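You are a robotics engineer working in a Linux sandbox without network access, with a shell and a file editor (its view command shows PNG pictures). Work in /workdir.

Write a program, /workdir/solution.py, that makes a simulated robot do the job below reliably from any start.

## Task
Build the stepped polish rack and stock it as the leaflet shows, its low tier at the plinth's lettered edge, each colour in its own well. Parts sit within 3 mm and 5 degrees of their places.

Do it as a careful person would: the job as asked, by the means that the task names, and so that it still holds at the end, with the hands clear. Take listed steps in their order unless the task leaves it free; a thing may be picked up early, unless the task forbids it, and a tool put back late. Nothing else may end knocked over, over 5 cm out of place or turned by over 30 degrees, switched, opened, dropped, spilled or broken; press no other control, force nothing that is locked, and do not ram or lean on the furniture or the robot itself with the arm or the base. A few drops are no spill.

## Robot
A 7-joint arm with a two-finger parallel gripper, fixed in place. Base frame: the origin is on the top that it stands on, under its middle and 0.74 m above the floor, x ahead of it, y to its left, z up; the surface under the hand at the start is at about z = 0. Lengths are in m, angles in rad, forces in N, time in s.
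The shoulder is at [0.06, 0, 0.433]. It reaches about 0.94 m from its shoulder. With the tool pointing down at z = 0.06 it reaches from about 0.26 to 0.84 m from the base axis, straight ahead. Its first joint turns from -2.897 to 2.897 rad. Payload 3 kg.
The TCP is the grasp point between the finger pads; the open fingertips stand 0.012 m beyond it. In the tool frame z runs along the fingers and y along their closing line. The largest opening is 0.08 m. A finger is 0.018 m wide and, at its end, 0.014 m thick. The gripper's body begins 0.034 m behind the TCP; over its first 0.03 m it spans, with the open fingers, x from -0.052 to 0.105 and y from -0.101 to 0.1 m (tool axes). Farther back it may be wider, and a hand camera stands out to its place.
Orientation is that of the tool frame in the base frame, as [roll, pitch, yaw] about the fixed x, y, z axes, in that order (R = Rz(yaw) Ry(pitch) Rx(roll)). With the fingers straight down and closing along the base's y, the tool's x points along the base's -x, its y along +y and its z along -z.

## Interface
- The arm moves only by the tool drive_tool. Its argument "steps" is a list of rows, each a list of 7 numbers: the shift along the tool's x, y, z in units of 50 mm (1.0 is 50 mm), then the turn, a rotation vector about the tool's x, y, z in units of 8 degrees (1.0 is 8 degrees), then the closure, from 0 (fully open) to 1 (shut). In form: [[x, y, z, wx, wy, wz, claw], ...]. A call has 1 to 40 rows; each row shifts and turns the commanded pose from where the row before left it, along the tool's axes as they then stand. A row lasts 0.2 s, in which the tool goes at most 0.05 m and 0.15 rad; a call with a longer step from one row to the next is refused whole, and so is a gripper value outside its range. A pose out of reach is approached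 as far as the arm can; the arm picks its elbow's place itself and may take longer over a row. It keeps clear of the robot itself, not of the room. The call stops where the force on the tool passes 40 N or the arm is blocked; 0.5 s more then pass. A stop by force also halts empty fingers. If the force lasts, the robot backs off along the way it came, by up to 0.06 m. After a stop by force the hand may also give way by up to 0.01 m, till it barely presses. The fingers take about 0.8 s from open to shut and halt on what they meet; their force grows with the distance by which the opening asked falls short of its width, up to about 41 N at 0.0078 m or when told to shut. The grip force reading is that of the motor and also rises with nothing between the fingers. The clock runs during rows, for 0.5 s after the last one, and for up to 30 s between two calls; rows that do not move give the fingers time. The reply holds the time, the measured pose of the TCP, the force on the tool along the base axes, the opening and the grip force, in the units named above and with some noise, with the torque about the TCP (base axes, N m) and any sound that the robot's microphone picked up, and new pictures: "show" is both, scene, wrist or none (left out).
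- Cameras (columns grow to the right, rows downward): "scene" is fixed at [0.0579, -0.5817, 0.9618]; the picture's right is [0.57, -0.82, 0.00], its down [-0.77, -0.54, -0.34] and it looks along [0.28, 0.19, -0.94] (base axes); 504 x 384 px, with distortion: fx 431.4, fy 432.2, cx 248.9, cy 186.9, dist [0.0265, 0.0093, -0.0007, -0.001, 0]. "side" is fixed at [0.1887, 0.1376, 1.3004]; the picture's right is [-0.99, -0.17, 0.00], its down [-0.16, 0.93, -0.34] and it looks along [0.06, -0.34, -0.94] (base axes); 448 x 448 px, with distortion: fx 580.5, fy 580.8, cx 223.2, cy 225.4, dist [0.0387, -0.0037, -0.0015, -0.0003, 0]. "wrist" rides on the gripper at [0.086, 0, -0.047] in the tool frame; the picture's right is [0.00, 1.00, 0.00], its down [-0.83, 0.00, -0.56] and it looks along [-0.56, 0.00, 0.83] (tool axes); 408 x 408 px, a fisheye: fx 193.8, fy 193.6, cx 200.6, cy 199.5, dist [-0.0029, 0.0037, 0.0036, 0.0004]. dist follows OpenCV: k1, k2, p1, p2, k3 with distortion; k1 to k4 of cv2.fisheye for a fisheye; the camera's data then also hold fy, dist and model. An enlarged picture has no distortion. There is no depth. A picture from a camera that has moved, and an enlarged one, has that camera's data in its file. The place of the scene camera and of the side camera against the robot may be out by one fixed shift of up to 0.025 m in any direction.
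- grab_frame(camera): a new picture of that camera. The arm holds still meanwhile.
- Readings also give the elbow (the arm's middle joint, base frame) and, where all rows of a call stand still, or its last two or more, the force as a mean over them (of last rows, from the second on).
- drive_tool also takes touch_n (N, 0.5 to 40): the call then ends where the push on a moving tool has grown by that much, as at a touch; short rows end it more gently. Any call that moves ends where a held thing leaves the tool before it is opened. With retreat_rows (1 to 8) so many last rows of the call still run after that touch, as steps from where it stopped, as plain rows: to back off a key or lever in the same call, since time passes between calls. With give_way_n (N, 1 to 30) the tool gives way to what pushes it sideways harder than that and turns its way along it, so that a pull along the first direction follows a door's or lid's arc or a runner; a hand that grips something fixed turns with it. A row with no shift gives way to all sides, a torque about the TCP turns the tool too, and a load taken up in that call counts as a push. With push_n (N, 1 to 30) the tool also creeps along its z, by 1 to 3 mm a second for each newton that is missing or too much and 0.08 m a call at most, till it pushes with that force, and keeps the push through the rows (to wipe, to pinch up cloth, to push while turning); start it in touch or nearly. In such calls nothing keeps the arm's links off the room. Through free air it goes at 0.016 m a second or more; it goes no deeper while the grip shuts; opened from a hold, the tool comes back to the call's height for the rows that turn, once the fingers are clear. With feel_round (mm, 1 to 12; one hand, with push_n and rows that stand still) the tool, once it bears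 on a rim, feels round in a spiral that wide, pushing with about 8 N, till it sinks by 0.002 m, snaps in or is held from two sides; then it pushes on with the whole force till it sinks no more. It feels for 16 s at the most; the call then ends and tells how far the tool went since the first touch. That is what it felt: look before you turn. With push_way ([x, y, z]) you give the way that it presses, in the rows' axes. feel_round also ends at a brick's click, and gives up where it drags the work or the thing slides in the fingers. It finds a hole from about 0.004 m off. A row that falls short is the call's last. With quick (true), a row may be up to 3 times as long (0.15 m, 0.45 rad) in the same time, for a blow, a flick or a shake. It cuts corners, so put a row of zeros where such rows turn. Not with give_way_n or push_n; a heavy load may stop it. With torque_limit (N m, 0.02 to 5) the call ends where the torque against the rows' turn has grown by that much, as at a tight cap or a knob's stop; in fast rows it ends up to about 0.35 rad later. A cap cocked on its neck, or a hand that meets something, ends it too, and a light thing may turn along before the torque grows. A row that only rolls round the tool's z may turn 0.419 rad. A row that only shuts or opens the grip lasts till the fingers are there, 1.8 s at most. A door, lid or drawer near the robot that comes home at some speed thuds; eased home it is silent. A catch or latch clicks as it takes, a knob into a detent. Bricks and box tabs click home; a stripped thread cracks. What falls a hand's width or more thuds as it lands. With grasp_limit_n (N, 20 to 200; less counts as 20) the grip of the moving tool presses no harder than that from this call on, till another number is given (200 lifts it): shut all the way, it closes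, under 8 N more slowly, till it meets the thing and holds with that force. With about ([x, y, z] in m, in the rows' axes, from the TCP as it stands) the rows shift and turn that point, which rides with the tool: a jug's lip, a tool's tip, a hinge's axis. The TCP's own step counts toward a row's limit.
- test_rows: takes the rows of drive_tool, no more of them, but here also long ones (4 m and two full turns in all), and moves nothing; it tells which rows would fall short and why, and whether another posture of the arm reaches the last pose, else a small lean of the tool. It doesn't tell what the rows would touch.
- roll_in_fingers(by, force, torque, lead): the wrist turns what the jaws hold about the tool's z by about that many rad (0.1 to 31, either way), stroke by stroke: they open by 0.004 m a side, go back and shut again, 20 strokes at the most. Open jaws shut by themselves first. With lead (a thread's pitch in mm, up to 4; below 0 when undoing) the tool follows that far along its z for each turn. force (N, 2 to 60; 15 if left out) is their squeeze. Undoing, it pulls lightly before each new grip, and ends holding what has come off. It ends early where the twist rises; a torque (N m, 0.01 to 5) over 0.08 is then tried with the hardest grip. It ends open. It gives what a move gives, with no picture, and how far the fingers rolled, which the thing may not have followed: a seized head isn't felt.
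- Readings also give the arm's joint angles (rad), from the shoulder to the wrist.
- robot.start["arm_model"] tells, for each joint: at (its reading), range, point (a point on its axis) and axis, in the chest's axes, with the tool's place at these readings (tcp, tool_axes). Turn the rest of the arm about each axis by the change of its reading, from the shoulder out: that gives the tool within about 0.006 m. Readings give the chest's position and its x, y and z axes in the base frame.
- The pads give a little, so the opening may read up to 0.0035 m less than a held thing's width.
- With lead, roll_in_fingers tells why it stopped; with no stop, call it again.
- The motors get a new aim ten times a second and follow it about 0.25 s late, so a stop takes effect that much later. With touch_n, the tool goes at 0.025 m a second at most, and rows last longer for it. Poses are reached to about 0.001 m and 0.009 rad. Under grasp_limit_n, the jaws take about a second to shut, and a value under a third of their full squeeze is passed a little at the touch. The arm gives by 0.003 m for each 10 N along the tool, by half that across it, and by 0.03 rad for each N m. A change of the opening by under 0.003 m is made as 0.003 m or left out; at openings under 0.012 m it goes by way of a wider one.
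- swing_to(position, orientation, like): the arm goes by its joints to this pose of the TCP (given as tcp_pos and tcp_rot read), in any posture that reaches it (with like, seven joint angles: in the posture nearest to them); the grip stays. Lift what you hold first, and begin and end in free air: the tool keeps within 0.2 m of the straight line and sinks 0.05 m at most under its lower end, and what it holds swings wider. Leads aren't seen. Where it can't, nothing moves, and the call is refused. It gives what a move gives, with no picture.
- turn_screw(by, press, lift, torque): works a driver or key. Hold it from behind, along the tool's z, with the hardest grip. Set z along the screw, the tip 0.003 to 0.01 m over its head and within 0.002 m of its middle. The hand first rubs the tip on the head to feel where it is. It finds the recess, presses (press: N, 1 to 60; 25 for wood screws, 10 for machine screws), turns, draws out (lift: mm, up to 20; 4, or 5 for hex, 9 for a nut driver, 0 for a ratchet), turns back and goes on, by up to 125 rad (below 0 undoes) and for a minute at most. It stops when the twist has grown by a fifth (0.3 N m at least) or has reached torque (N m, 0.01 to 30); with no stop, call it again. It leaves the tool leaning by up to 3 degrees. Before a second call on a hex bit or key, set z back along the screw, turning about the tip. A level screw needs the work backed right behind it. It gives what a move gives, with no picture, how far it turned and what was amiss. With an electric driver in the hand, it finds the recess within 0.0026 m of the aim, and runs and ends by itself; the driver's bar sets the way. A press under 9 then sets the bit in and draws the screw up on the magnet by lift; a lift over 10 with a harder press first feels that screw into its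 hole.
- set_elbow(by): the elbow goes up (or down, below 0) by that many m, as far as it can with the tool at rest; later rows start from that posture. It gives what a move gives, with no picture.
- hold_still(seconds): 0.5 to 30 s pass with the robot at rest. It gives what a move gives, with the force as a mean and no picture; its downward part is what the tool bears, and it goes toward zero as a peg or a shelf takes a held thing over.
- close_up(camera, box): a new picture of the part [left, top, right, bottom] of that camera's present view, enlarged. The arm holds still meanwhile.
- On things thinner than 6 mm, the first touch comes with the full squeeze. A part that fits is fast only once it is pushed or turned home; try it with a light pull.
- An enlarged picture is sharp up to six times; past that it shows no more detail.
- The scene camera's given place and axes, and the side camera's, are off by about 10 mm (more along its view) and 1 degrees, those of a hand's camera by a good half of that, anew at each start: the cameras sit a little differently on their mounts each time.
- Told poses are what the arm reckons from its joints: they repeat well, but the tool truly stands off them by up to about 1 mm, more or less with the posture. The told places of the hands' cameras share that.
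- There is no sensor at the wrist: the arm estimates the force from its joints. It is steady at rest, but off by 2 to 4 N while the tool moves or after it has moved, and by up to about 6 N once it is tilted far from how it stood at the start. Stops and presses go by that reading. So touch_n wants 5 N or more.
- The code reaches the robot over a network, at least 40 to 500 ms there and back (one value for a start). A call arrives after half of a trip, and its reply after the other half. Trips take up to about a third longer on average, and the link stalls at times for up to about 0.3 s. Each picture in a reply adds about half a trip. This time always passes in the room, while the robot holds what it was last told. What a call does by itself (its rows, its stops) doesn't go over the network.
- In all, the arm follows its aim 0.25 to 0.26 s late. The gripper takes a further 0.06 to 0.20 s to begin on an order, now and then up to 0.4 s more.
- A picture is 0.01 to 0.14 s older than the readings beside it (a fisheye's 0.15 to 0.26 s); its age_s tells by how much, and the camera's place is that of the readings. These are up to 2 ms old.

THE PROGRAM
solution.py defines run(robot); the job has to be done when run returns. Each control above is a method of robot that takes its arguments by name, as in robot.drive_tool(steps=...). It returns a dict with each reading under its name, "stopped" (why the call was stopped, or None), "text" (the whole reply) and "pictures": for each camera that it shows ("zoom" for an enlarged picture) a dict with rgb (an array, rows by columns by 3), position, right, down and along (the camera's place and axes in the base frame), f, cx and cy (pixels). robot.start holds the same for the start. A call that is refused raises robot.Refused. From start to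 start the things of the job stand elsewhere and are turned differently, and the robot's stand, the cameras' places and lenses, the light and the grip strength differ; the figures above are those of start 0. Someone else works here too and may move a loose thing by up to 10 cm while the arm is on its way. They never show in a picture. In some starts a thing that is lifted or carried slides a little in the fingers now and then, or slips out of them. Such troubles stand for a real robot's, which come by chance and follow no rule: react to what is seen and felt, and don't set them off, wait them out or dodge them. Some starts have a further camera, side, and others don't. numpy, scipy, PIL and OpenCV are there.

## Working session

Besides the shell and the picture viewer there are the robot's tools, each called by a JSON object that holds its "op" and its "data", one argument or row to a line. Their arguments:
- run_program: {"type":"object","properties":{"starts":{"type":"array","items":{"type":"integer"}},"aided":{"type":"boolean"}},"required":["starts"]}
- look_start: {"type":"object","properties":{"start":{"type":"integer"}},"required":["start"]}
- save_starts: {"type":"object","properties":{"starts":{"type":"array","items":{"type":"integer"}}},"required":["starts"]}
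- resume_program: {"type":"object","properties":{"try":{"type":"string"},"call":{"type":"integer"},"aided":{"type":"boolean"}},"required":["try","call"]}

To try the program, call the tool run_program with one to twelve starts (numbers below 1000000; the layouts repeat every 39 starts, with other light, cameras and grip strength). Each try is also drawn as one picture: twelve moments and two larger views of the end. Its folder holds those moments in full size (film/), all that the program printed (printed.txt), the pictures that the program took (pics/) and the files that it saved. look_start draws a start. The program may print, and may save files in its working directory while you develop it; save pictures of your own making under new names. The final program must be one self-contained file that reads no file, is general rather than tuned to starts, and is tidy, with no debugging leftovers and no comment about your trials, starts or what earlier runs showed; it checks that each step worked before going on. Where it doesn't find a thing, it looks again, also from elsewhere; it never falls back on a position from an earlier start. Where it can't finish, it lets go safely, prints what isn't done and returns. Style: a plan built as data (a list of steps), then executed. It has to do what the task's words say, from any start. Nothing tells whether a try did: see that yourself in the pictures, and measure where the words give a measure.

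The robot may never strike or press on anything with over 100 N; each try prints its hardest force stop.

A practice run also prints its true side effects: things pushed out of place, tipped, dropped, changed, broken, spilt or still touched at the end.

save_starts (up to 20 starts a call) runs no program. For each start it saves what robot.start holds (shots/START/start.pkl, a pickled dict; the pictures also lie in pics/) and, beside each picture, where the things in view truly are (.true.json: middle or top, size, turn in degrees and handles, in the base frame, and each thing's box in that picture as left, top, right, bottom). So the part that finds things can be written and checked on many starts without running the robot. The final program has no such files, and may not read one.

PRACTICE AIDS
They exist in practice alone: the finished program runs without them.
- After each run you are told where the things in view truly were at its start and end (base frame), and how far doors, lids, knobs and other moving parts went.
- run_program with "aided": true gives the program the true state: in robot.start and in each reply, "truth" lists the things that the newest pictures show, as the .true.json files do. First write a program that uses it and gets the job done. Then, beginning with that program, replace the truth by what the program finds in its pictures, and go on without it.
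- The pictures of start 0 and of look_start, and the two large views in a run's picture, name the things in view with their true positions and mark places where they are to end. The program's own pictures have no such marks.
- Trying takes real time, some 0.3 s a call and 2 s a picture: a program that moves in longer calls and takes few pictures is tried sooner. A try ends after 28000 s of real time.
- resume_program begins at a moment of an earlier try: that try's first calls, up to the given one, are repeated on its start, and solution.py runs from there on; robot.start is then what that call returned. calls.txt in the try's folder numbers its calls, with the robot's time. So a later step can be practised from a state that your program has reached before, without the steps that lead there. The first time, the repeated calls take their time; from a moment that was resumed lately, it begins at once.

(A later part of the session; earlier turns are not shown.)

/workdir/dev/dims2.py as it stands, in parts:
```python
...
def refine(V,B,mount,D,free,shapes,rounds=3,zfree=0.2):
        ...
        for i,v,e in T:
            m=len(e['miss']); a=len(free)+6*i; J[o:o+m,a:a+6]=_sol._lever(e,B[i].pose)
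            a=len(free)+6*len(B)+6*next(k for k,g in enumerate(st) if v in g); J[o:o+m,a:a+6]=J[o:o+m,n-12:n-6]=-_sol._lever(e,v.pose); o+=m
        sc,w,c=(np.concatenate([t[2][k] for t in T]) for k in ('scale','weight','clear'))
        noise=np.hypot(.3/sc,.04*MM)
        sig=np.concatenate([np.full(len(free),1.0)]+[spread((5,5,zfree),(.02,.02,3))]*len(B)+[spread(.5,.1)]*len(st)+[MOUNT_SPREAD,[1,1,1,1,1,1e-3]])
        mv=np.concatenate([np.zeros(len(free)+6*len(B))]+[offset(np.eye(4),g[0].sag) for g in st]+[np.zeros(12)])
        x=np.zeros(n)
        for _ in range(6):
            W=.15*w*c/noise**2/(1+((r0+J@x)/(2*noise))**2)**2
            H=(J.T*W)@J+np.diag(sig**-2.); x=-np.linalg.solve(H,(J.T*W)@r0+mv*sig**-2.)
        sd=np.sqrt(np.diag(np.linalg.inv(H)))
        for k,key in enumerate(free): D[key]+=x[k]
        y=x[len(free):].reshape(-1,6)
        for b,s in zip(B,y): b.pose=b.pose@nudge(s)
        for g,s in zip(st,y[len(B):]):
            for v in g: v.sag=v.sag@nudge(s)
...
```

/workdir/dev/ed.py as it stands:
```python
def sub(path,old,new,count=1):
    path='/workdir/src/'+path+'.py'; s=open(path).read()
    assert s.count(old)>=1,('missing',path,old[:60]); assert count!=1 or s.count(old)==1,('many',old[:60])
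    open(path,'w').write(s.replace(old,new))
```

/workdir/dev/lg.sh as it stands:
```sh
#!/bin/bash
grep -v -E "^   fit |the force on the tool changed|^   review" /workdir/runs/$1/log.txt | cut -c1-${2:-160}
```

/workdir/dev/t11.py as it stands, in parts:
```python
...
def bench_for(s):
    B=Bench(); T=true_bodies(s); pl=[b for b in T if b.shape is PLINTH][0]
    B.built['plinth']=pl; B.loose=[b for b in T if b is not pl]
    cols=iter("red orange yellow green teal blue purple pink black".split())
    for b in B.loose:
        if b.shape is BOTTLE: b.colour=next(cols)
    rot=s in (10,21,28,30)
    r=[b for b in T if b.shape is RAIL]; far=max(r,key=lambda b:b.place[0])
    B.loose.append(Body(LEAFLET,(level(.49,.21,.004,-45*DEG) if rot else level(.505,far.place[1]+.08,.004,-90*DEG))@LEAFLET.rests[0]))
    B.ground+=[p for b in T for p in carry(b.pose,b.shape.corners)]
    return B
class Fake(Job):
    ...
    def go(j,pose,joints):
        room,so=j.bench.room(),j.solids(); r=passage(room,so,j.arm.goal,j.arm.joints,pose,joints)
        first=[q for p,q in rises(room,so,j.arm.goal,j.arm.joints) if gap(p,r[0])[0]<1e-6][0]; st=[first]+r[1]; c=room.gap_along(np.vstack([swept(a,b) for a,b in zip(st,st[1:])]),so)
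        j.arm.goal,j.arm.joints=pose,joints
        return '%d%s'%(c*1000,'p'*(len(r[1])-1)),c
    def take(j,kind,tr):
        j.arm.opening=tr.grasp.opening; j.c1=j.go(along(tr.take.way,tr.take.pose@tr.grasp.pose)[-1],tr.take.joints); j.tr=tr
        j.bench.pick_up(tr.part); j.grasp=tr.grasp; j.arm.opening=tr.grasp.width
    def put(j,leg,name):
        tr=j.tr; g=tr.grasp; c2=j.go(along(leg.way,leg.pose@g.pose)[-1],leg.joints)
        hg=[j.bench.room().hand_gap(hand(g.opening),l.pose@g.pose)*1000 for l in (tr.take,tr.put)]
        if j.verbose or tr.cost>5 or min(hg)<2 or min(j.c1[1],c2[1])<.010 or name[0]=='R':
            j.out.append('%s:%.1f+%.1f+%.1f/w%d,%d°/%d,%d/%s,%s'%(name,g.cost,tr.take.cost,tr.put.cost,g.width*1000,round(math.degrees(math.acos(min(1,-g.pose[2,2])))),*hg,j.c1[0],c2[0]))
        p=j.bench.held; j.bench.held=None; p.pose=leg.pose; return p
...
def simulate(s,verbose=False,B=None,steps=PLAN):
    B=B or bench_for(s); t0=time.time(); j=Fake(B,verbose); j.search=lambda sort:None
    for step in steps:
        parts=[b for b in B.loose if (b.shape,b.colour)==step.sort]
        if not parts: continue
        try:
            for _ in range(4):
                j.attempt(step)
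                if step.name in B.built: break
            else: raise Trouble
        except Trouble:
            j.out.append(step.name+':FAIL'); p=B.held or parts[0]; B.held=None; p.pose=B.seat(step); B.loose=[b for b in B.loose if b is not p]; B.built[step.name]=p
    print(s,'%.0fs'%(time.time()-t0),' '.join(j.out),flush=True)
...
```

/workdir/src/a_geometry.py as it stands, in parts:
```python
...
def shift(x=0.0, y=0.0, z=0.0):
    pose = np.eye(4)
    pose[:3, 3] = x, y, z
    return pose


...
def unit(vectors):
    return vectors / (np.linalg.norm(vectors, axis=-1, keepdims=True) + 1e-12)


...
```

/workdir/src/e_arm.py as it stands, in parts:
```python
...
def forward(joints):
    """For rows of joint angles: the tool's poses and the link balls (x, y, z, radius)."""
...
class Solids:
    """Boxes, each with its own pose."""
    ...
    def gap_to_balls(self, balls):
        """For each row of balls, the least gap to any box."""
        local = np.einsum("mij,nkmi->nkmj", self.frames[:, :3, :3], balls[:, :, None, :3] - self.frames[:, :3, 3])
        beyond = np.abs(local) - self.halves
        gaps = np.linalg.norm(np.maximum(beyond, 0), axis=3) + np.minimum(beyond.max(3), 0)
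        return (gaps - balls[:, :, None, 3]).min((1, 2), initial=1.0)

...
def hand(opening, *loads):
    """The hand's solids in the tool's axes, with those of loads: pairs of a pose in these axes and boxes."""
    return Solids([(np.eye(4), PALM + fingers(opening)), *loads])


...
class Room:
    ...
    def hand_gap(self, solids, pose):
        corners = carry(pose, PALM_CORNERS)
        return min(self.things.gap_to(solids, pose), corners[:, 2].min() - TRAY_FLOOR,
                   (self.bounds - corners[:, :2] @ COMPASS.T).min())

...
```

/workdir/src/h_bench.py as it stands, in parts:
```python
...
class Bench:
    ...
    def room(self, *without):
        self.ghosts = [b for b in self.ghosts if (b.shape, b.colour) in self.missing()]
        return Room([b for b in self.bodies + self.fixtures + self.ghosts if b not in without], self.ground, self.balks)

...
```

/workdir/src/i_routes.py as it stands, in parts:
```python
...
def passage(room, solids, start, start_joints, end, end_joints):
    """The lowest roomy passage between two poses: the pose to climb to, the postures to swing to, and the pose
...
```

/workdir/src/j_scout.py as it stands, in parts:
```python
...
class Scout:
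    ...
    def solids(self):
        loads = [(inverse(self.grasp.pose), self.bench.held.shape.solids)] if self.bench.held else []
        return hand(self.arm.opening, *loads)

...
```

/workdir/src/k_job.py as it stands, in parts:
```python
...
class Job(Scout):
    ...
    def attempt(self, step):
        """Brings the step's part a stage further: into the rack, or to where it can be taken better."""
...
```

```bash
cd /workdir/dev; python3 - <<'EOF'
from ed import sub
sub('e_arm','HEADROOM, HEADROOM_FROM, SELF_MARGIN = 0.68, 0.34, 0.01','HEADROOM, HEADROOM_FROM = 0.68, 0.34')
sub('e_arm','''WRIST_BALLS = slice(9, None)
BASE_BALLS = np.array([[0.055, 0, 0.11, 0.078], [0.057, 0, 0.16, 0.07], [0.06, 0, 0.22, 0.062], [0.06, 0, 0.29, 0.065], [0.06, 0, 0.36, 0.075],
                       [0.06, 0, 0.433, 0.1], [-0.02, 0, 0.14, 0.08]])
''','''
# The robot keeps the balls of its wrist and of its hand out of those round its base.
WRIST_BALLS = slice(9, None)
HAND_BALLS = np.array([[0, y, -0.084, 0.035] for y in (-0.076, 0, 0.076)] + [[0.09, 0, -0.055, 0.01]])
BASE_BALLS = np.array([[0.05, 0, 0.11, 0.107], [0.069, 0, 0.205, 0.088], [0.06, 0, 0.28, 0.066], [0.06, 0, 0.385, 0.105],
                       [0.06, 0, 0.433, 0.12], [-0.02, 0, 0.14, 0.1]])
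''')
sub('e_arm','''        wrist = balls[:, WRIST_BALLS, None]
        to_base = np.linalg.norm(wrist[..., :3] - BASE_BALLS[:, :3], axis=3) - wrist[..., 3] - BASE_BALLS[:, 3]
        base = np.tile(BASE_BALLS, (len(poses), 1, 1))
        base[..., :3] = (BASE_BALLS[:, :3] - poses[:, None, :3, 3]) @ poses[:, :3, :3]
        return np.minimum.reduce([self.things.gap_to_balls(balls), PALM_SOLIDS.gap_to_balls(base) - SELF_MARGIN, to_base.min((1, 2)) - SELF_MARGIN,
''','''        outer = np.hstack([balls[:, WRIST_BALLS], np.tile(HAND_BALLS, (len(poses), 1, 1))])
        outer[:, -len(HAND_BALLS):, :3] = HAND_BALLS[:, :3] @ poses[:, :3, :3].transpose(0, 2, 1) + poses[:, None, :3, 3]
        to_base = np.linalg.norm(outer[:, :, None, :3] - BASE_BALLS[:, :3], axis=3) - outer[..., 3:] - BASE_BALLS[:, 3]
        return np.minimum.reduce([self.things.gap_to_balls(balls), to_base.min((1, 2)),
''')
sub('e_arm','''PALM_SOLIDS = Solids([(np.eye(4), PALM)])
''','')
sub('e_arm','''    """The postures that the arm passes through, from joints on, as its tool follows the poses; or None."""
    passed = [joints]
    for pose in poses:
''','''    """The postures that the arm passes through, from joints on, as its tool follows the poses; or None
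    if it cannot, or only by whirling a joint."""
    passed = [joints]
    for pose in poses:
        length, angle = gap(forward(joints)[0][0], pose)
''')
sub('e_arm','''        else:
            return None
        passed.append(joints)''','''        else:
            return None
        if np.abs(joints - passed[-1]).max() > 0.02 + 11 * length + 3 * angle:
            return None
        passed.append(joints)''')
EOF
python3 - <<'EOF'
import re
s=open('t11.py').read()
s=s.replace("""        room,so=j.bench.room(),j.solids(); r=passage(room,so,j.arm.goal,j.arm.joints,pose,joints)
""","""        room,so=j.bench.room(),j.solids()
        try: r=passage(room,so,j.arm.goal,j.arm.joints,pose,joints)
        except Hindrance: j.bench.balks.append(pose); j.out.append('HIND'); raise
""")
s=s.replace("""                j.attempt(step)
""","""                try: j.attempt(step)
                except Hindrance: pass
""").replace("for _ in range(4):","for _ in range(6):")
s=s.replace("hg=[j.bench.room().hand_gap(hand(g.opening),l.pose@g.pose)*1000 for l in (tr.take,tr.put)]","hg=[j.bench.room().hand_gap(hand(g.opening),l.pose@g.pose)*1000 for l in (tr.take,leg)]")
s=s.replace("    B.ground+=","    d=unit((pl.place-SHOULDER)*(1,1,0)); pl.pose=shift(*d*float(os.environ.get('PUSH',0))*MM)@pl.pose\n    B.ground+=")
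s=s.replace("j.grasp=tr.grasp;","j.grasp=replace(tr.grasp);")
open('t11.py','w').write(s)
EOF
export OMP_NUM_THREADS=1; (python3 t11.py 6 24 35 1 27 23 10 11 8 30 > /tmp/a.txt 2>&1 &) ; PUSH=40 python3 t11.py 6 24 35 1 27 23 10 11 8 30 > /tmp/b.txt 2>&1; sleep 100; cat /tmp/a.txt; echo; cat /tmp/b.txt
```

```text
6 229s low:4.0+0.3+1.5/w67,0°/28,14/29,17pp mid:0.6+2.7+1.8/w47,12°/4,10/27p,17p rail of the low tier:FAIL HIND HIND HIND HIND HIND HIND red bottle:FAIL HIND HIND HIND HIND HIND HIND orange bottle:FAIL yel:0.0+0.2+4.0/w15,0°/18,5/35,1p gre:0.2+0.4+1.6/w15,15°/22,11/5p,22

6 42s rl:0.9+0.4+4.1/w4,0°/7,-2/35,9pp rm:2.9+1.1+1.0/w4,13°/5,7/11p,25p
24 29s 
35 22s 
1 21s top:1.8+1.7+0.4/w47,0°/8,21/17,3p
27 21s R:4.7+1.1+0.9/w67,25°/16,5/30,11
23 15s R:4.7+2.4+1.1/w67,25°/11,5/22,30 yel:0.0+0.2+1.8/w15,0°/22,6/34,4pp
10 19s 
11 18s top:4.1+3.6+0.5/w67,8°/2,23/17,13
8 19s R:4.4+1.6+0.2/w67,20°/7,10/39p,23
30 15s 
```

```bash
cd /workdir; dev/lg.sh 020_start45 200 | awk '/STEP right side/{p=1} p' | head -30
```

```text
STEP right side #44 t=138
  take #44 t=138 side  [390.41 254.75  66.21] w 10 tool z [-0.   -0.17 -0.98] at [ 0. 34. 88.] cost 0.6 0.4 [0.14 0.25 0.47 2.76 0.44 0.05 1.81]
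   confirm [-0.19  0.72  0.26] 0.84 
   took w 9.8 F 35.9
   #58 swing_to t=155 F=[1.3, 0.3, 0.4] w=0.0 the held thing left the tool; the commanded pose is now the measured one at [0.3359, -0.0613, 0.3014] ['heard: thud']
PRINT right side: the part slipped out of the fingers
STEP right side #59 t=157
   rack share 0.75
   seated? right side [  1.71   1.62  -0.14  28.94 -18.91   8.6 ] 0.22 445
   guesses [(array([405., -96.,  45.]), np.float64(0.4), 429), (array([206.,  69.,  35.]), np.float64(0.32), 524), (array([392., -97.,  52.]), np.float64(0.32), 455), (array([ 427., -103.,    7.]), np
   examined [404.33 -95.93  47.73] [-0.83 -0.56  0.  ] 0.29 758
   guesses [(array([206.,  69.,  35.]), np.float64(0.32), 524), (array([ 427., -103.,    7.]), np.float64(0.31), 402), (array([ 432., -115.,  115.]), np.float64(0.31), 285), (array([309.,  54.,  73.])
   guesses [(array([ 59., 224., 109.]), np.float64(0.46), 263), (array([ 468., -255.,   64.]), np.float64(0.39), 765), (array([ 29., 222.,  82.]), np.float64(0.42), 283), (array([ 464., -263.,   68.])
   examined [ 60.13 223.24 103.7 ] [ 0.05 -0.5   0.86] 0.34 752
   guesses [(array([ 468., -255.,   64.]), np.float64(0.39), 765), (array([ 29., 222.,  82.]), np.float64(0.42), 283), (array([ 464., -263.,   68.]), np.float64(0.38), 698), (array([ 474., -277.,   55
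   examined [ 472.43 -275.75   59.17] [0.33 0.01 0.94] 0.36 758
PRINT right side: the part is not to be seen
STEP right side #104 t=266
   rack share 0.76
   seated? right side [-0.86  1.71 -0.27 20.08  5.51 12.41] 0.24 434
   guesses [(array([405., -97.,  47.]), np.float64(0.37), 413), (array([308.,  57.,  66.]), np.float64(0.35), 469), (array([ 428., -103.,    6.]), np.float64(0.3), 396), (array([226.,  55.,  59.]), np
   examined [404.95 -96.27  47.75] [-0.83 -0.56  0.  ] 0.28 763
   guesses [(array([308.,  57.,  66.]), np.float64(0.35), 469), (array([ 428., -103.,    6.]), np.float64(0.3), 396), (array([226.,  55.,  59.]), np.float64(0.28), 553), (array([237.,  20.,  59.]), np
   examined [327.28  69.33  36.15] [-0.91 -0.07  0.4 ] 0.24 546
   guesses [(array([ 15., 221.,  70.]), np.float64(0.42), 286), (array([ 43., 222.,  81.]), np.float64(0.41), 310), (array([ 69., 224., 106.]), np.float64(0.4), 352), (array([ 38., 223.,  99.]), np.fl
   examined [ 15.41 220.9   63.95] [ 0.11 -0.22  0.97] 0.35 729
   guesses [(array([ 69., 224., 106.]), np.float64(0.4), 352), (array([ 62., 224., 110.]), np.float64(0.39), 297), (array([ 465., -270.,   68.]), np.float64(0.36), 682), (array([ 465., -278.,   67.]),
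   examined [ 67.92 224.42 107.65] [ 0.07 -0.59  0.8 ] 0.29 707
PRINT right side: the part is not to be seen
STEP right side #156 t=380
```

```bash
cd /workdir; cat dev/mont.py | head -30; ls runs/020_start45/pics | sed -n '18,40p' | grep png | tr '\n' ' '; cat /tmp/a.txt
```

```text
import sys,cv2,numpy as np
def mont(files,out,cols,scale=1):
    ims=[cv2.imread(f) if isinstance(f,str) else f for f in files]
    h=max(i.shape[0] for i in ims); w=max(i.shape[1] for i in ims)
    rows=(len(ims)+cols-1)//cols
    M=np.zeros((rows*h,cols*w,3),np.uint8)
    for k,i in enumerate(ims):
        M[k//cols*h:k//cols*h+i.shape[0],k%cols*w:k%cols*w+i.shape[1]]=i
    if scale!=1: M=cv2.resize(M,None,fx=scale,fy=scale,interpolation=cv2.INTER_CUBIC if scale>1 else cv2.INTER_AREA)
    cv2.imwrite(out,M)
if __name__=='__main__':
    mont(sys.argv[4:],sys.argv[1],int(sys.argv[2]),float(sys.argv[3]))
020_wrist.png 021_zoom.png 028_wrist.png 029_zoom.png 030_zoom.png 043_wrist.png 044_zoom.png 045_zoom.png 053_wrist.png 059_wrist.png 060_zoom.png 061_zoom.png 6 229s low:4.0+0.3+1.5/w67,0°/28,14/29,17pp mid:0.6+2.7+1.8/w47,12°/4,10/27p,17p rail of the low tier:FAIL HIND HIND HIND HIND HIND HIND red bottle:FAIL HIND HIND HIND HIND HIND HIND orange bottle:FAIL yel:0.0+0.2+4.0/w15,0°/18,5/35,1p gre:0.2+0.4+1.6/w15,15°/22,11/5p,22
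```

View /workdir/runs/020_start45/film.png

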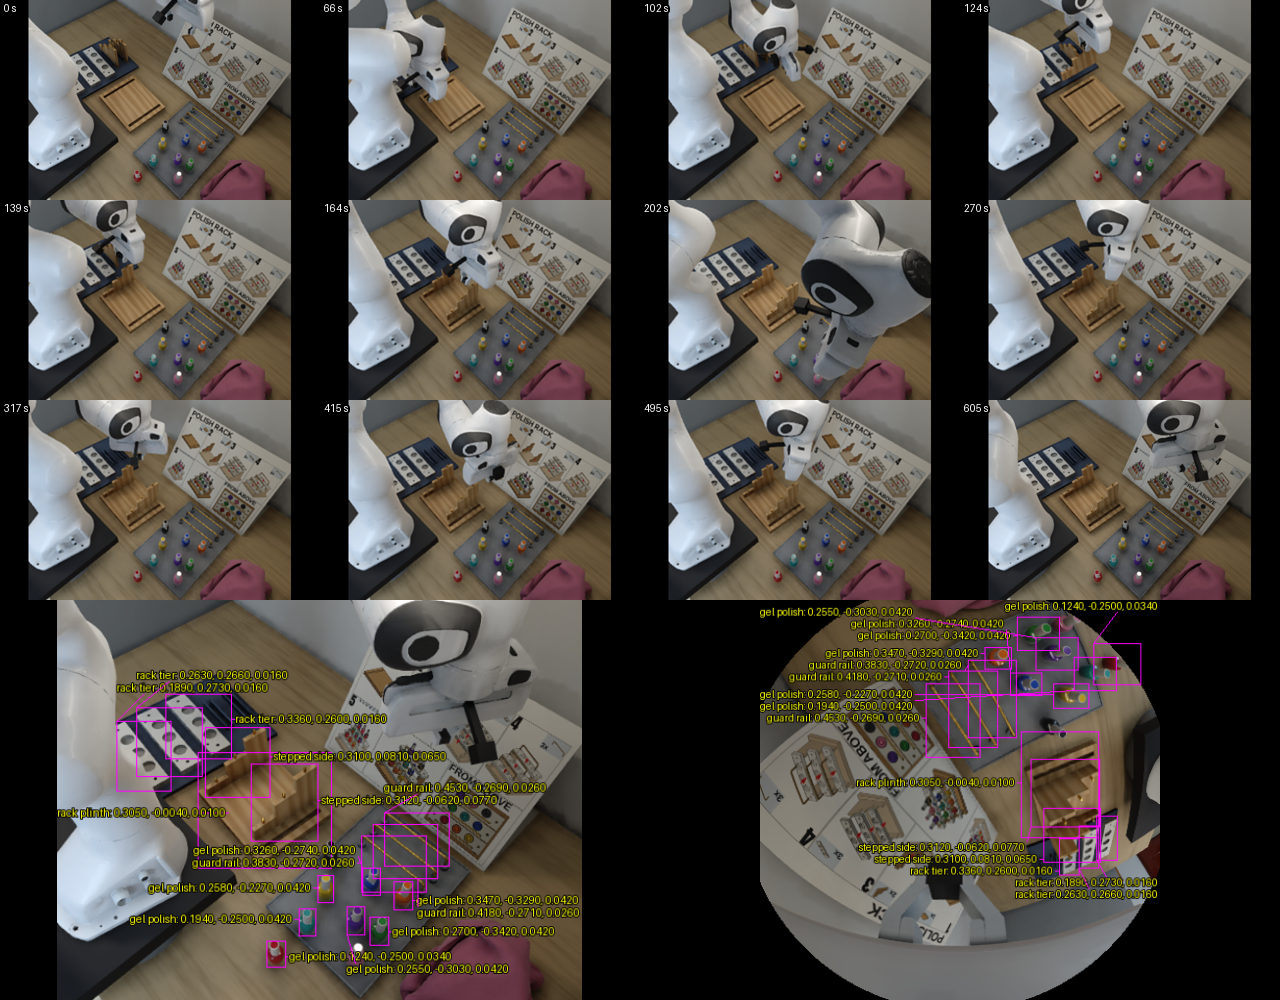

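```bash
cd /workdir; for f in runs/01[1-6]*/log.txt runs/020*/log.txt; do echo "== $f"; awk '/^  take/{t=$0} /left the tool|slipped out/{print substr(t,1,40) " || " substr($0,1,40) " " $(NF-5) $(NF-4) $(NF-3) $(NF-2)} /grip slid/{ s=$0; gsub(/[\[\]]/,"",s); split(s,a," "); if (a[5]<-2.2 && t!=last) {print substr(t,1,40) " || " substr($0,1,70); last=t}}' $f | grep -v PRINT; done; cat /tmp/a.txt | tail -n +2
```

```text
== runs/011_start0/log.txt
  take #17 t=71 side  [392.47 -45.3   66 ||    #30 drive_tool t=116 F=[0.5, -0.6, -1 isnowthemeasured
== runs/012_start0/log.txt
== runs/013_start0/log.txt
== runs/014_start0/log.txt
  take #28 t=405 rail  [ 416.75 -581.66  ||    #41 drive_tool t=422 F=[-0.6, -0.7, 0 isnowthemeasured
== runs/015_start0/log.txt
  take #6 t=397 rail  [ 381.43 -581.38   ||    grip slid [ 0.89 -0.   -3.97 -0.51 -7.47  1.87] w 3.7 sup 0.92
== runs/016_start10/log.txt
  take #195 t=333 rail  [479.79  92.01   ||    grip slid [  2.5   -0.34 -10.67 -29.65 -96.33 -12.26] w 4.4 sup 0.8
== runs/016_start29/log.txt
  take #20 t=94 side  [392.5  154.64  66 ||    grip slid [  1.71  -0.    -2.29   0.02 -23.83  -0.27] w 9.6 sup 0.8
  take #186 t=360 rail  [ 415.79 -386.43 ||    grip slid [  2.81   0.01  -2.22   6.52 -25.59  -0.41] w 4.2 sup 0.8
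  take #276 t=470 rail  [ 379.66 -378.61 ||    grip slid [  6.98   0.09  -9.05  10.43 -47.33  -1.26] w 4.2 sup 0.5
== runs/016_start6/log.txt
== runs/020_start1/log.txt
  take #398 t=765 side  [442.85 144.14   ||    grip slid [-0.16  0.   -2.33  0.11 -7.83 -1.01] w 9.9 sup 0.77
== runs/020_start21/log.txt
  take #115 t=228 tier  [-53.18 327.32   ||    grip slid [ 0.06 -0.   -3.18 -2.71 -1.93 -0.37] w 46.5 sup 0.91
  take #245 t=384 rail  [516.53 120.51   ||    grip slid [-0.08  0.11 -2.89 37.21  2.06 -3.25] w 4.3 sup 0.90
== runs/020_start24/log.txt
  take #169 t=287 rail  [ 380.36 -280.67 ||    grip slid [ 0.93  0.   -4.27  0.64  1.2  -2.5 ] w 3.5 sup 0.91
  take #252 t=383 rail  [ 415.37 -280.89 ||    grip slid [  3.09  -0.    -4.3    0.91 -10.26  -2.1 ] w 3.5 sup 0.9
  take #501 t=661 rail  [ 380.75 -281.26 ||    #514 swing_to t=688 F=[0.6, -1.1, -0. at[0.3843,-0.2908,0.1723]
  take #524 t=706 rail  [ 415.69 -281.67 ||    grip slid [  2.01  -0.03  -2.8   -9.71 -13.06  -1.1 ] w 3.5 sup 0.8
== runs/020_start3/log.txt
  take #178 t=299 tier  [261.66  52.61   ||    grip slid [ 0.27 -0.01 -7.06 -1.89 -2.58 -0.72] w 46.4 sup 0.92
  take #448 t=606 bottle purple [ 268.36 ||    grip slid [ -0.17  -0.13 -17.18  -7.72   1.53  -0.13] w 13.7 sup 0.
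== runs/020_start45/log.txt
  take #17 t=74 side  [440.2  250.44  66 ||    grip slid [  4.94  -0.01 -13.27  -0.14 -17.64  -1.99] w 9.5 sup 0.8
  take #44 t=138 side  [390.41 254.75  6 ||    #58 swing_to t=155 F=[1.3, 0.3, 0.4]  at[0.3359,-0.0613,0.3014]
== runs/020_start9/log.txt
  take #54 t=146 side  [452.06  59.02  6 ||    grip slid [  3.31  -0.    -3.41   0.   -70.49  -0.57] w 9.9 sup 0.7
  take #202 t=323 rail  [ 414.36 -464.36 ||    #214 drive_tool t=339 F=[-0.7, 0.1, 0 meat[0.4164,-0.4661,
```

```bash
cd /workdir; dev/lg.sh 020_start9 200 | awk '/STEP rail of the middle/{p=1} /STEP red/{p=0} /STEP teal/{p=1} /STEP blue/{p=0} p' | grep -v REFUSED | head -80 | cut -c1-170
```

```text
STEP rail of the middle tier #202 t=323
  take #202 t=323 rail  [ 414.36 -464.36   26.47] w 5 tool z [ 0. -0. -1.] at [ 0.  0. 42.] cost 0.5 0.3 [-0.91  0.67 -0.01  2.04  0.02  0.43 -2.49]
   confirm [ 1.82 -1.98 -0.2 ] 0.70 
   #214 drive_tool t=339 F=[-0.7, 0.1, 0.5] w=0.0 stopped in row 4: the held thing left the tool; the commanded pose is now the me at [0.4164, -0.4661, 0.07] []
PRINT rail of the middle tier: the part slipped out of the fingers
STEP rail of the middle tier #215 t=340
STEP rail of the middle tier #224 t=358
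  take #224 t=358 rail  [ 414.79 -465.45   26.02] w 5 tool z [ 0. -0. -1.] at [ 0.  0. 42.] cost 0.4 0.3 [-0.93  0.67  0.01  2.04 -0.01  0.43 -2.48]
   confirm [-0.23 -0.6  -0.16] 0.67 
   took w 4.2 F 21.6
   grip slid [ -0.03  -0.05  -1.84 -28.66   6.96  -0.98] w 4.2 sup 0.85
   rack share 0.72
   lowered: short -1.6 [-0.1, 1.0, 3.1]
   rack share 0.66
   seated? rail of the middle tier [-0.01 -0.22 -0.08  4.94 -0.71  1.17] 0.57 17
STEP rail of the top tier #253 t=389
  take #253 t=389 rail  [ 451.16 -464.64   26.41] w 5 tool z [ 0.   -0.09 -1.  ] at [ 0.    0.35 38.48] cost 0.8 0.3 [-0.89  0.71  0.02  1.99  0.14  0.4   0.54]
   confirm [0.3  1.17 0.09] 0.72 
   took w 4.4 F 22.0
   grip slid [ 2.05  0.05 -1.66 33.23  1.92 -3.43] w 4.2 sup 0.89
   rack share 0.73
   lowered: short -1.3 [-0.2, -0.9, 2.4]
   rack share 0.79
   seated? rail of the top tier [ 0.27 -0.08 -0.05  3.15 -2.63 28.62] 0.26 16
PRINT rail of the top tier: the part does not sit right
STEP rail of the top tier #283 t=422
   rack share 0.73
   seated? rail of the top tier [-0.01 -0.22 -0.13  2.41 15.91 27.61] 0.43 88
   guesses [(array([ 347., -233.,  128.]), np.float64(0.63), 479), (array([ 347., -230.,  130.]), np.float64(0.56), 549), (array([ 347., -230.,  130.]), np.float64(0.56),
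   examined [ 347.44 -233.63  127.1 ] [-0.01  0.32  0.95] 0.67 572
STEP rail of the top tier #300 t=481
  take #300 t=481 rail  [ 347.44 -233.63  127.1 ] w 5 tool z [ 0. -0. -1.] at [ 0.  0. 42.] cost 0.5 0.1 [-0.7   0.08 -0.04  2.61  0.25  0.75 -1.22]
   confirm [ 3.94  0.55 -1.4 ] 0.36 
PRINT rail of the top tier: the part is not where it was
STEP rail of the top tier #306 t=488
   rack share 0.73
   seated? rail of the top tier [-0.13  0.47 -0.01 -4.27 23.21 13.84] 0.44 88
   guesses [(array([ 347., -233.,  129.]), np.float64(0.65), 481), (array([ 351., -229.,  130.]), np.float64(0.52), 528), (array([ 351., -229.,  130.]), np.float64(0.51),
   examined [ 347.7  -233.69  126.91] [-0.    0.33  0.94] 0.67 564
STEP rail of the top tier #323 t=547
  take #323 t=547 rail  [ 347.7  -233.69  126.91] w 5 tool z [ 0. -0. -1.] at [ 0.  0. 42.] cost 0.7 0.1 [-0.64  0.09 -0.1   2.6   0.26  0.76 -1.23]
   confirm [ 0.   -0.25 -0.67] 0.34 
PRINT rail of the top tier: the part is not where it was
STEP rail of the top tier #329 t=554
   rack share 0.74
   seated? rail of the top tier [-0.16  0.77  0.17 -9.22 20.22 16.65] 0.50 88
STEP teal bottle #438 t=694
PRINT teal bottle: there is no way to take the part
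STEP teal bottle #439 t=696
PRINT teal bottle: there is no way to take the part
STEP teal bottle #440 t=698
PRINT teal bottle: there is no way to take the part
STEP teal bottle #441 t=700
PRINT teal bottle: there is no way to take the part
STEP teal bottle #442 t=701
PRINT teal bottle: there is no way to take the part
STEP teal bottle #443 t=703
PRINT teal bottle: there is no way to take the part
STEP teal bottle #541 t=822
  take #541 t=822 bottle teal [ 110.61 -428.7    13.97] w 15 tool z [ 0.   -0.71 -0.71] at [-0.    2.35 54.12] cost 3.4 0.4 [-1.74  0.68  0.04  2.18  0.81  0.94  0.32]
   confirm [-0.93  0.24 -0.19] 0.60 0.90
   took w 14.3 F 21.7
   grip slid [ 1.47 -0.   -2.16 -0.73  7.91  0.71] w 14.3 sup 0.64
   lowered: short -2.2 [-2.6, -1.1, 2.2]
STEP teal bottle #562 t=854
  take #562 t=854 bottle teal [ 319.34 -515.21   42.25] w 15 tool z [ 0. -0. -1.] at [ 0.  0. 57.] cost 0.3 0.6 [-1.08  0.62 -0.02  2.08  0.03  0.44 -1.65]
   confirm [-1.97 -1.43 -0.08] 0.74 0.92
   took w 14.5 F 21.9
   grip slid [-0.34  0.    0.27 -0.01  9.02 -0.23] w 14.5 sup 0.80
   rack share 0.68
   lowered: short -0.7 [-2.5, 0.0, 1.4]
   rack share 0.67
   seated? teal bottle [-0.41 -0.25  0.   -0.7  -0.94 -0.57] 0.67 54
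PRINT teal bottle: the part does not sit right
STEP teal bottle #589 t=886
   rack share 0.67
   seated? teal bottle [-0.1   1.24 -0.35 13.11  8.36  3.01] 0.60 322
   rack share 0.69
   seated? rail of the low tier [ -0.25   0.19  -0.34  -7.03 -24.36   2.64] 0.53 79
   seated? rail of the middle tier [  0.36   0.02  -1.11  -8.09 -19.7  -10.53] 0.89 107
```

```bash
cd /workdir; cat dev/show.py; ls runs/020_start45/pics | grep png | tr '\n' ' '; grep -n "grab\|close" runs/020_start45/calls.txt | head -40 | tr '\n' ' '; cat /tmp/a.txt | tail -n +2
```

```text
"""show.py run callnumber[:which] ... : overlay of the last fit that ended with that call"""
from lab import *
import pickle
SH={s.name:s for s in (PLINTH,SIDE,TIER,RAIL,BOTTLE,LEAFLET,SIDE.holder,RAIL.holder)}
def bodies(l): return [Body(SH[n],p.copy(),c) for n,c,p in l]
_cache={}
def pics(run):
    """call number -> picture file"""
    if run not in _cache:
        fs=[f for f in sorted(glob.glob(f'/workdir/runs/{run}/pics/*.png'),key=lambda f:int(f.split('/')[-1].split('_')[0])) if not f.split('/')[-1].startswith('000_')]
        calls=[l.split() for l in open(f'/workdir/runs/{run}/calls.txt')]
        ns=[int(c[0]) for c in calls if c[3] in('grab_frame','close_up')]
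        ns=ns[len(ns)-len(fs):]; first=int(os.environ.get('FIRST',0))
        _cache[run]={n-first:f for n,f in zip(ns,fs)}
    return _cache[run]
def restore(run,F):
    V=[]
    for n,pose,tool,hnd,mp in F['views']:
        v=View(loadpic(pics(run)[n]),.08,Body(None,mp.copy())); v.sag=inverse(v.told)@pose@inverse(mp); v.screens=hnd; v.n=n; V.append(v)
    return V
def fits(run): return pickle.load(open(f'/workdir/runs/{run}/fits.pkl','rb'))
if __name__=='__main__':
    run=sys.argv[1]; ims=[]
    for a in sys.argv[3:]:
        if a[0]=='p':
            ims.append(cv2.resize(cv2.imread(pics(run)[int(a[1:])]),None,fx=2,fy=2,interpolation=cv2.INTER_CUBIC)); continue
        n,_,who=a.partition(':')
        F=[f for f in fits(run) if f['views'][-1][0]==int(n) and f['who'].startswith(who)][-1]
        B=bodies(F['after']); 
        for v in restore(run,F)[-int(os.environ.get("LAST",4)):]: ims.append(draw(v,B,bodies(F['scene'])))
    mont(ims,'/workdir/view/a.png',int(sys.argv[2]),min(1,1650/816/int(sys.argv[2])))
000_scene.png 000_side.png 000_wrist.png 003_wrist.png 007_wrist.png 011_wrist.png 015_wrist.png 016_zoom.png 020_wrist.png 021_zoom.png 028_wrist.png 029_zoom.png 030_zoom.png 043_wrist.png 044_zoom.png 045_zoom.png 053_wrist.png 059_wrist.png 060_zoom.png 061_zoom.png 074_wrist.png 078_wrist.png 081_wrist.png 085_wrist.png 086_zoom.png 089_wrist.png 090_zoom.png 094_wrist.png 097_wrist.png 100_wrist.png 104_wrist.png 105_zoom.png 108_wrist.png 109_zoom.png 115_wrist.png 116_zoom.png 119_wrist.png 120_zoom.png 125_wrist.png 128_wrist.png 131_wrist.png 135_wrist.png 136_zoom.png 139_wrist.png 140_zoom.png 143_wrist.png 144_zoom.png 148_wrist.png 149_zoom.png 152_wrist.png 155_wrist.png 158_wrist.png 162_wrist.png 163_zoom.png 167_wrist.png 168_zoom.png 171_wrist.png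 172_zoom.png 175_wrist.png 176_zoom.png 181_wrist.png 184_wrist.png 187_wrist.png 191_wrist.png 192_zoom.png 195_wrist.png 196_zoom.png 199_wrist.png 202_wrist.png 205_wrist.png 209_wrist.png 210_zoom.png 213_wrist.png 214_zoom.png 218_wrist.png 219_zoom.png 222_wrist.png 223_zoom.png 228_wrist.png 231_wrist.png 234_wrist.png 238_wrist.png 239_zoom.png 242_wrist.png 243_zoom.png 246_wrist.png 249_wrist.png 252_wrist.png 256_wrist.png 257_zoom.png 260_wrist.png 261_zoom.png 265_wrist.png 266_zoom.png 269_wrist.png 270_zoom.png 3:3 2.7 s grab_frame 6:6 19.2 s grab_frame 9:9 40.5 s grab_frame 12:12 67.6 s grab_frame 13:13 67.7 s close_up 16:16 74.5 s grab_frame 17:17 74.6 s close_up 22:22 110.9 s grab_frame 23:23 111.1 s close_up 24:24 111.2 s close_up 35:35 127.0 s grab_frame 36:36 127.2 s close_up 37:37 127.3 s close_up 44:44 137.6 s grab_frame 49:49 143.8 s grab_frame 50:50 143.9 s close_up 51:51 144.1 s close_up 62:62 160.6 s grab_frame 65:65 163.8 s grab_frame 68:68 167.3 s grab_frame 71:71 192.2 s grab_frame 72:72 192.3 s close_up 75:75 198.3 s grab_frame 76:76 198.5 s close_up 79:79 202.9 s grab_frame 82:82 206.8 s grab_frame 85:85 210.6 s grab_frame 88:88 243.4 s grab_frame 89:89 243.5 s close_up 92:92 247.1 s grab_frame 93:93 247.2 s close_up 98:98 255.4 s grab_frame 99:99 255.6 s close_up 102:102 262.1 s grab_frame 103:103 262.2 s close_up 107:107 271.0 s grab_frame 110:110 274.2 s grab_frame 113:113 277.8 s grab_frame 116:116 301.9 s grab_frame 117:117 302.0 s close_up 24 160s low:4.0+0.3+1.4/w67,0°/28,14/28,17pp rl:12.9+0.7+6.6/w4,13°/6,0/17,1p rm:0.7+0.8+1.3/w4,5°/6,10/1,15p HIND HIND HIND HIND HIND HIND red bottle:FAIL HIND ora:0.0+0.3+3.8/w15,0°/22,5/33,1pp yel:0.1+0.5+2.6/w15,10°/14,5/5p,7p
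```

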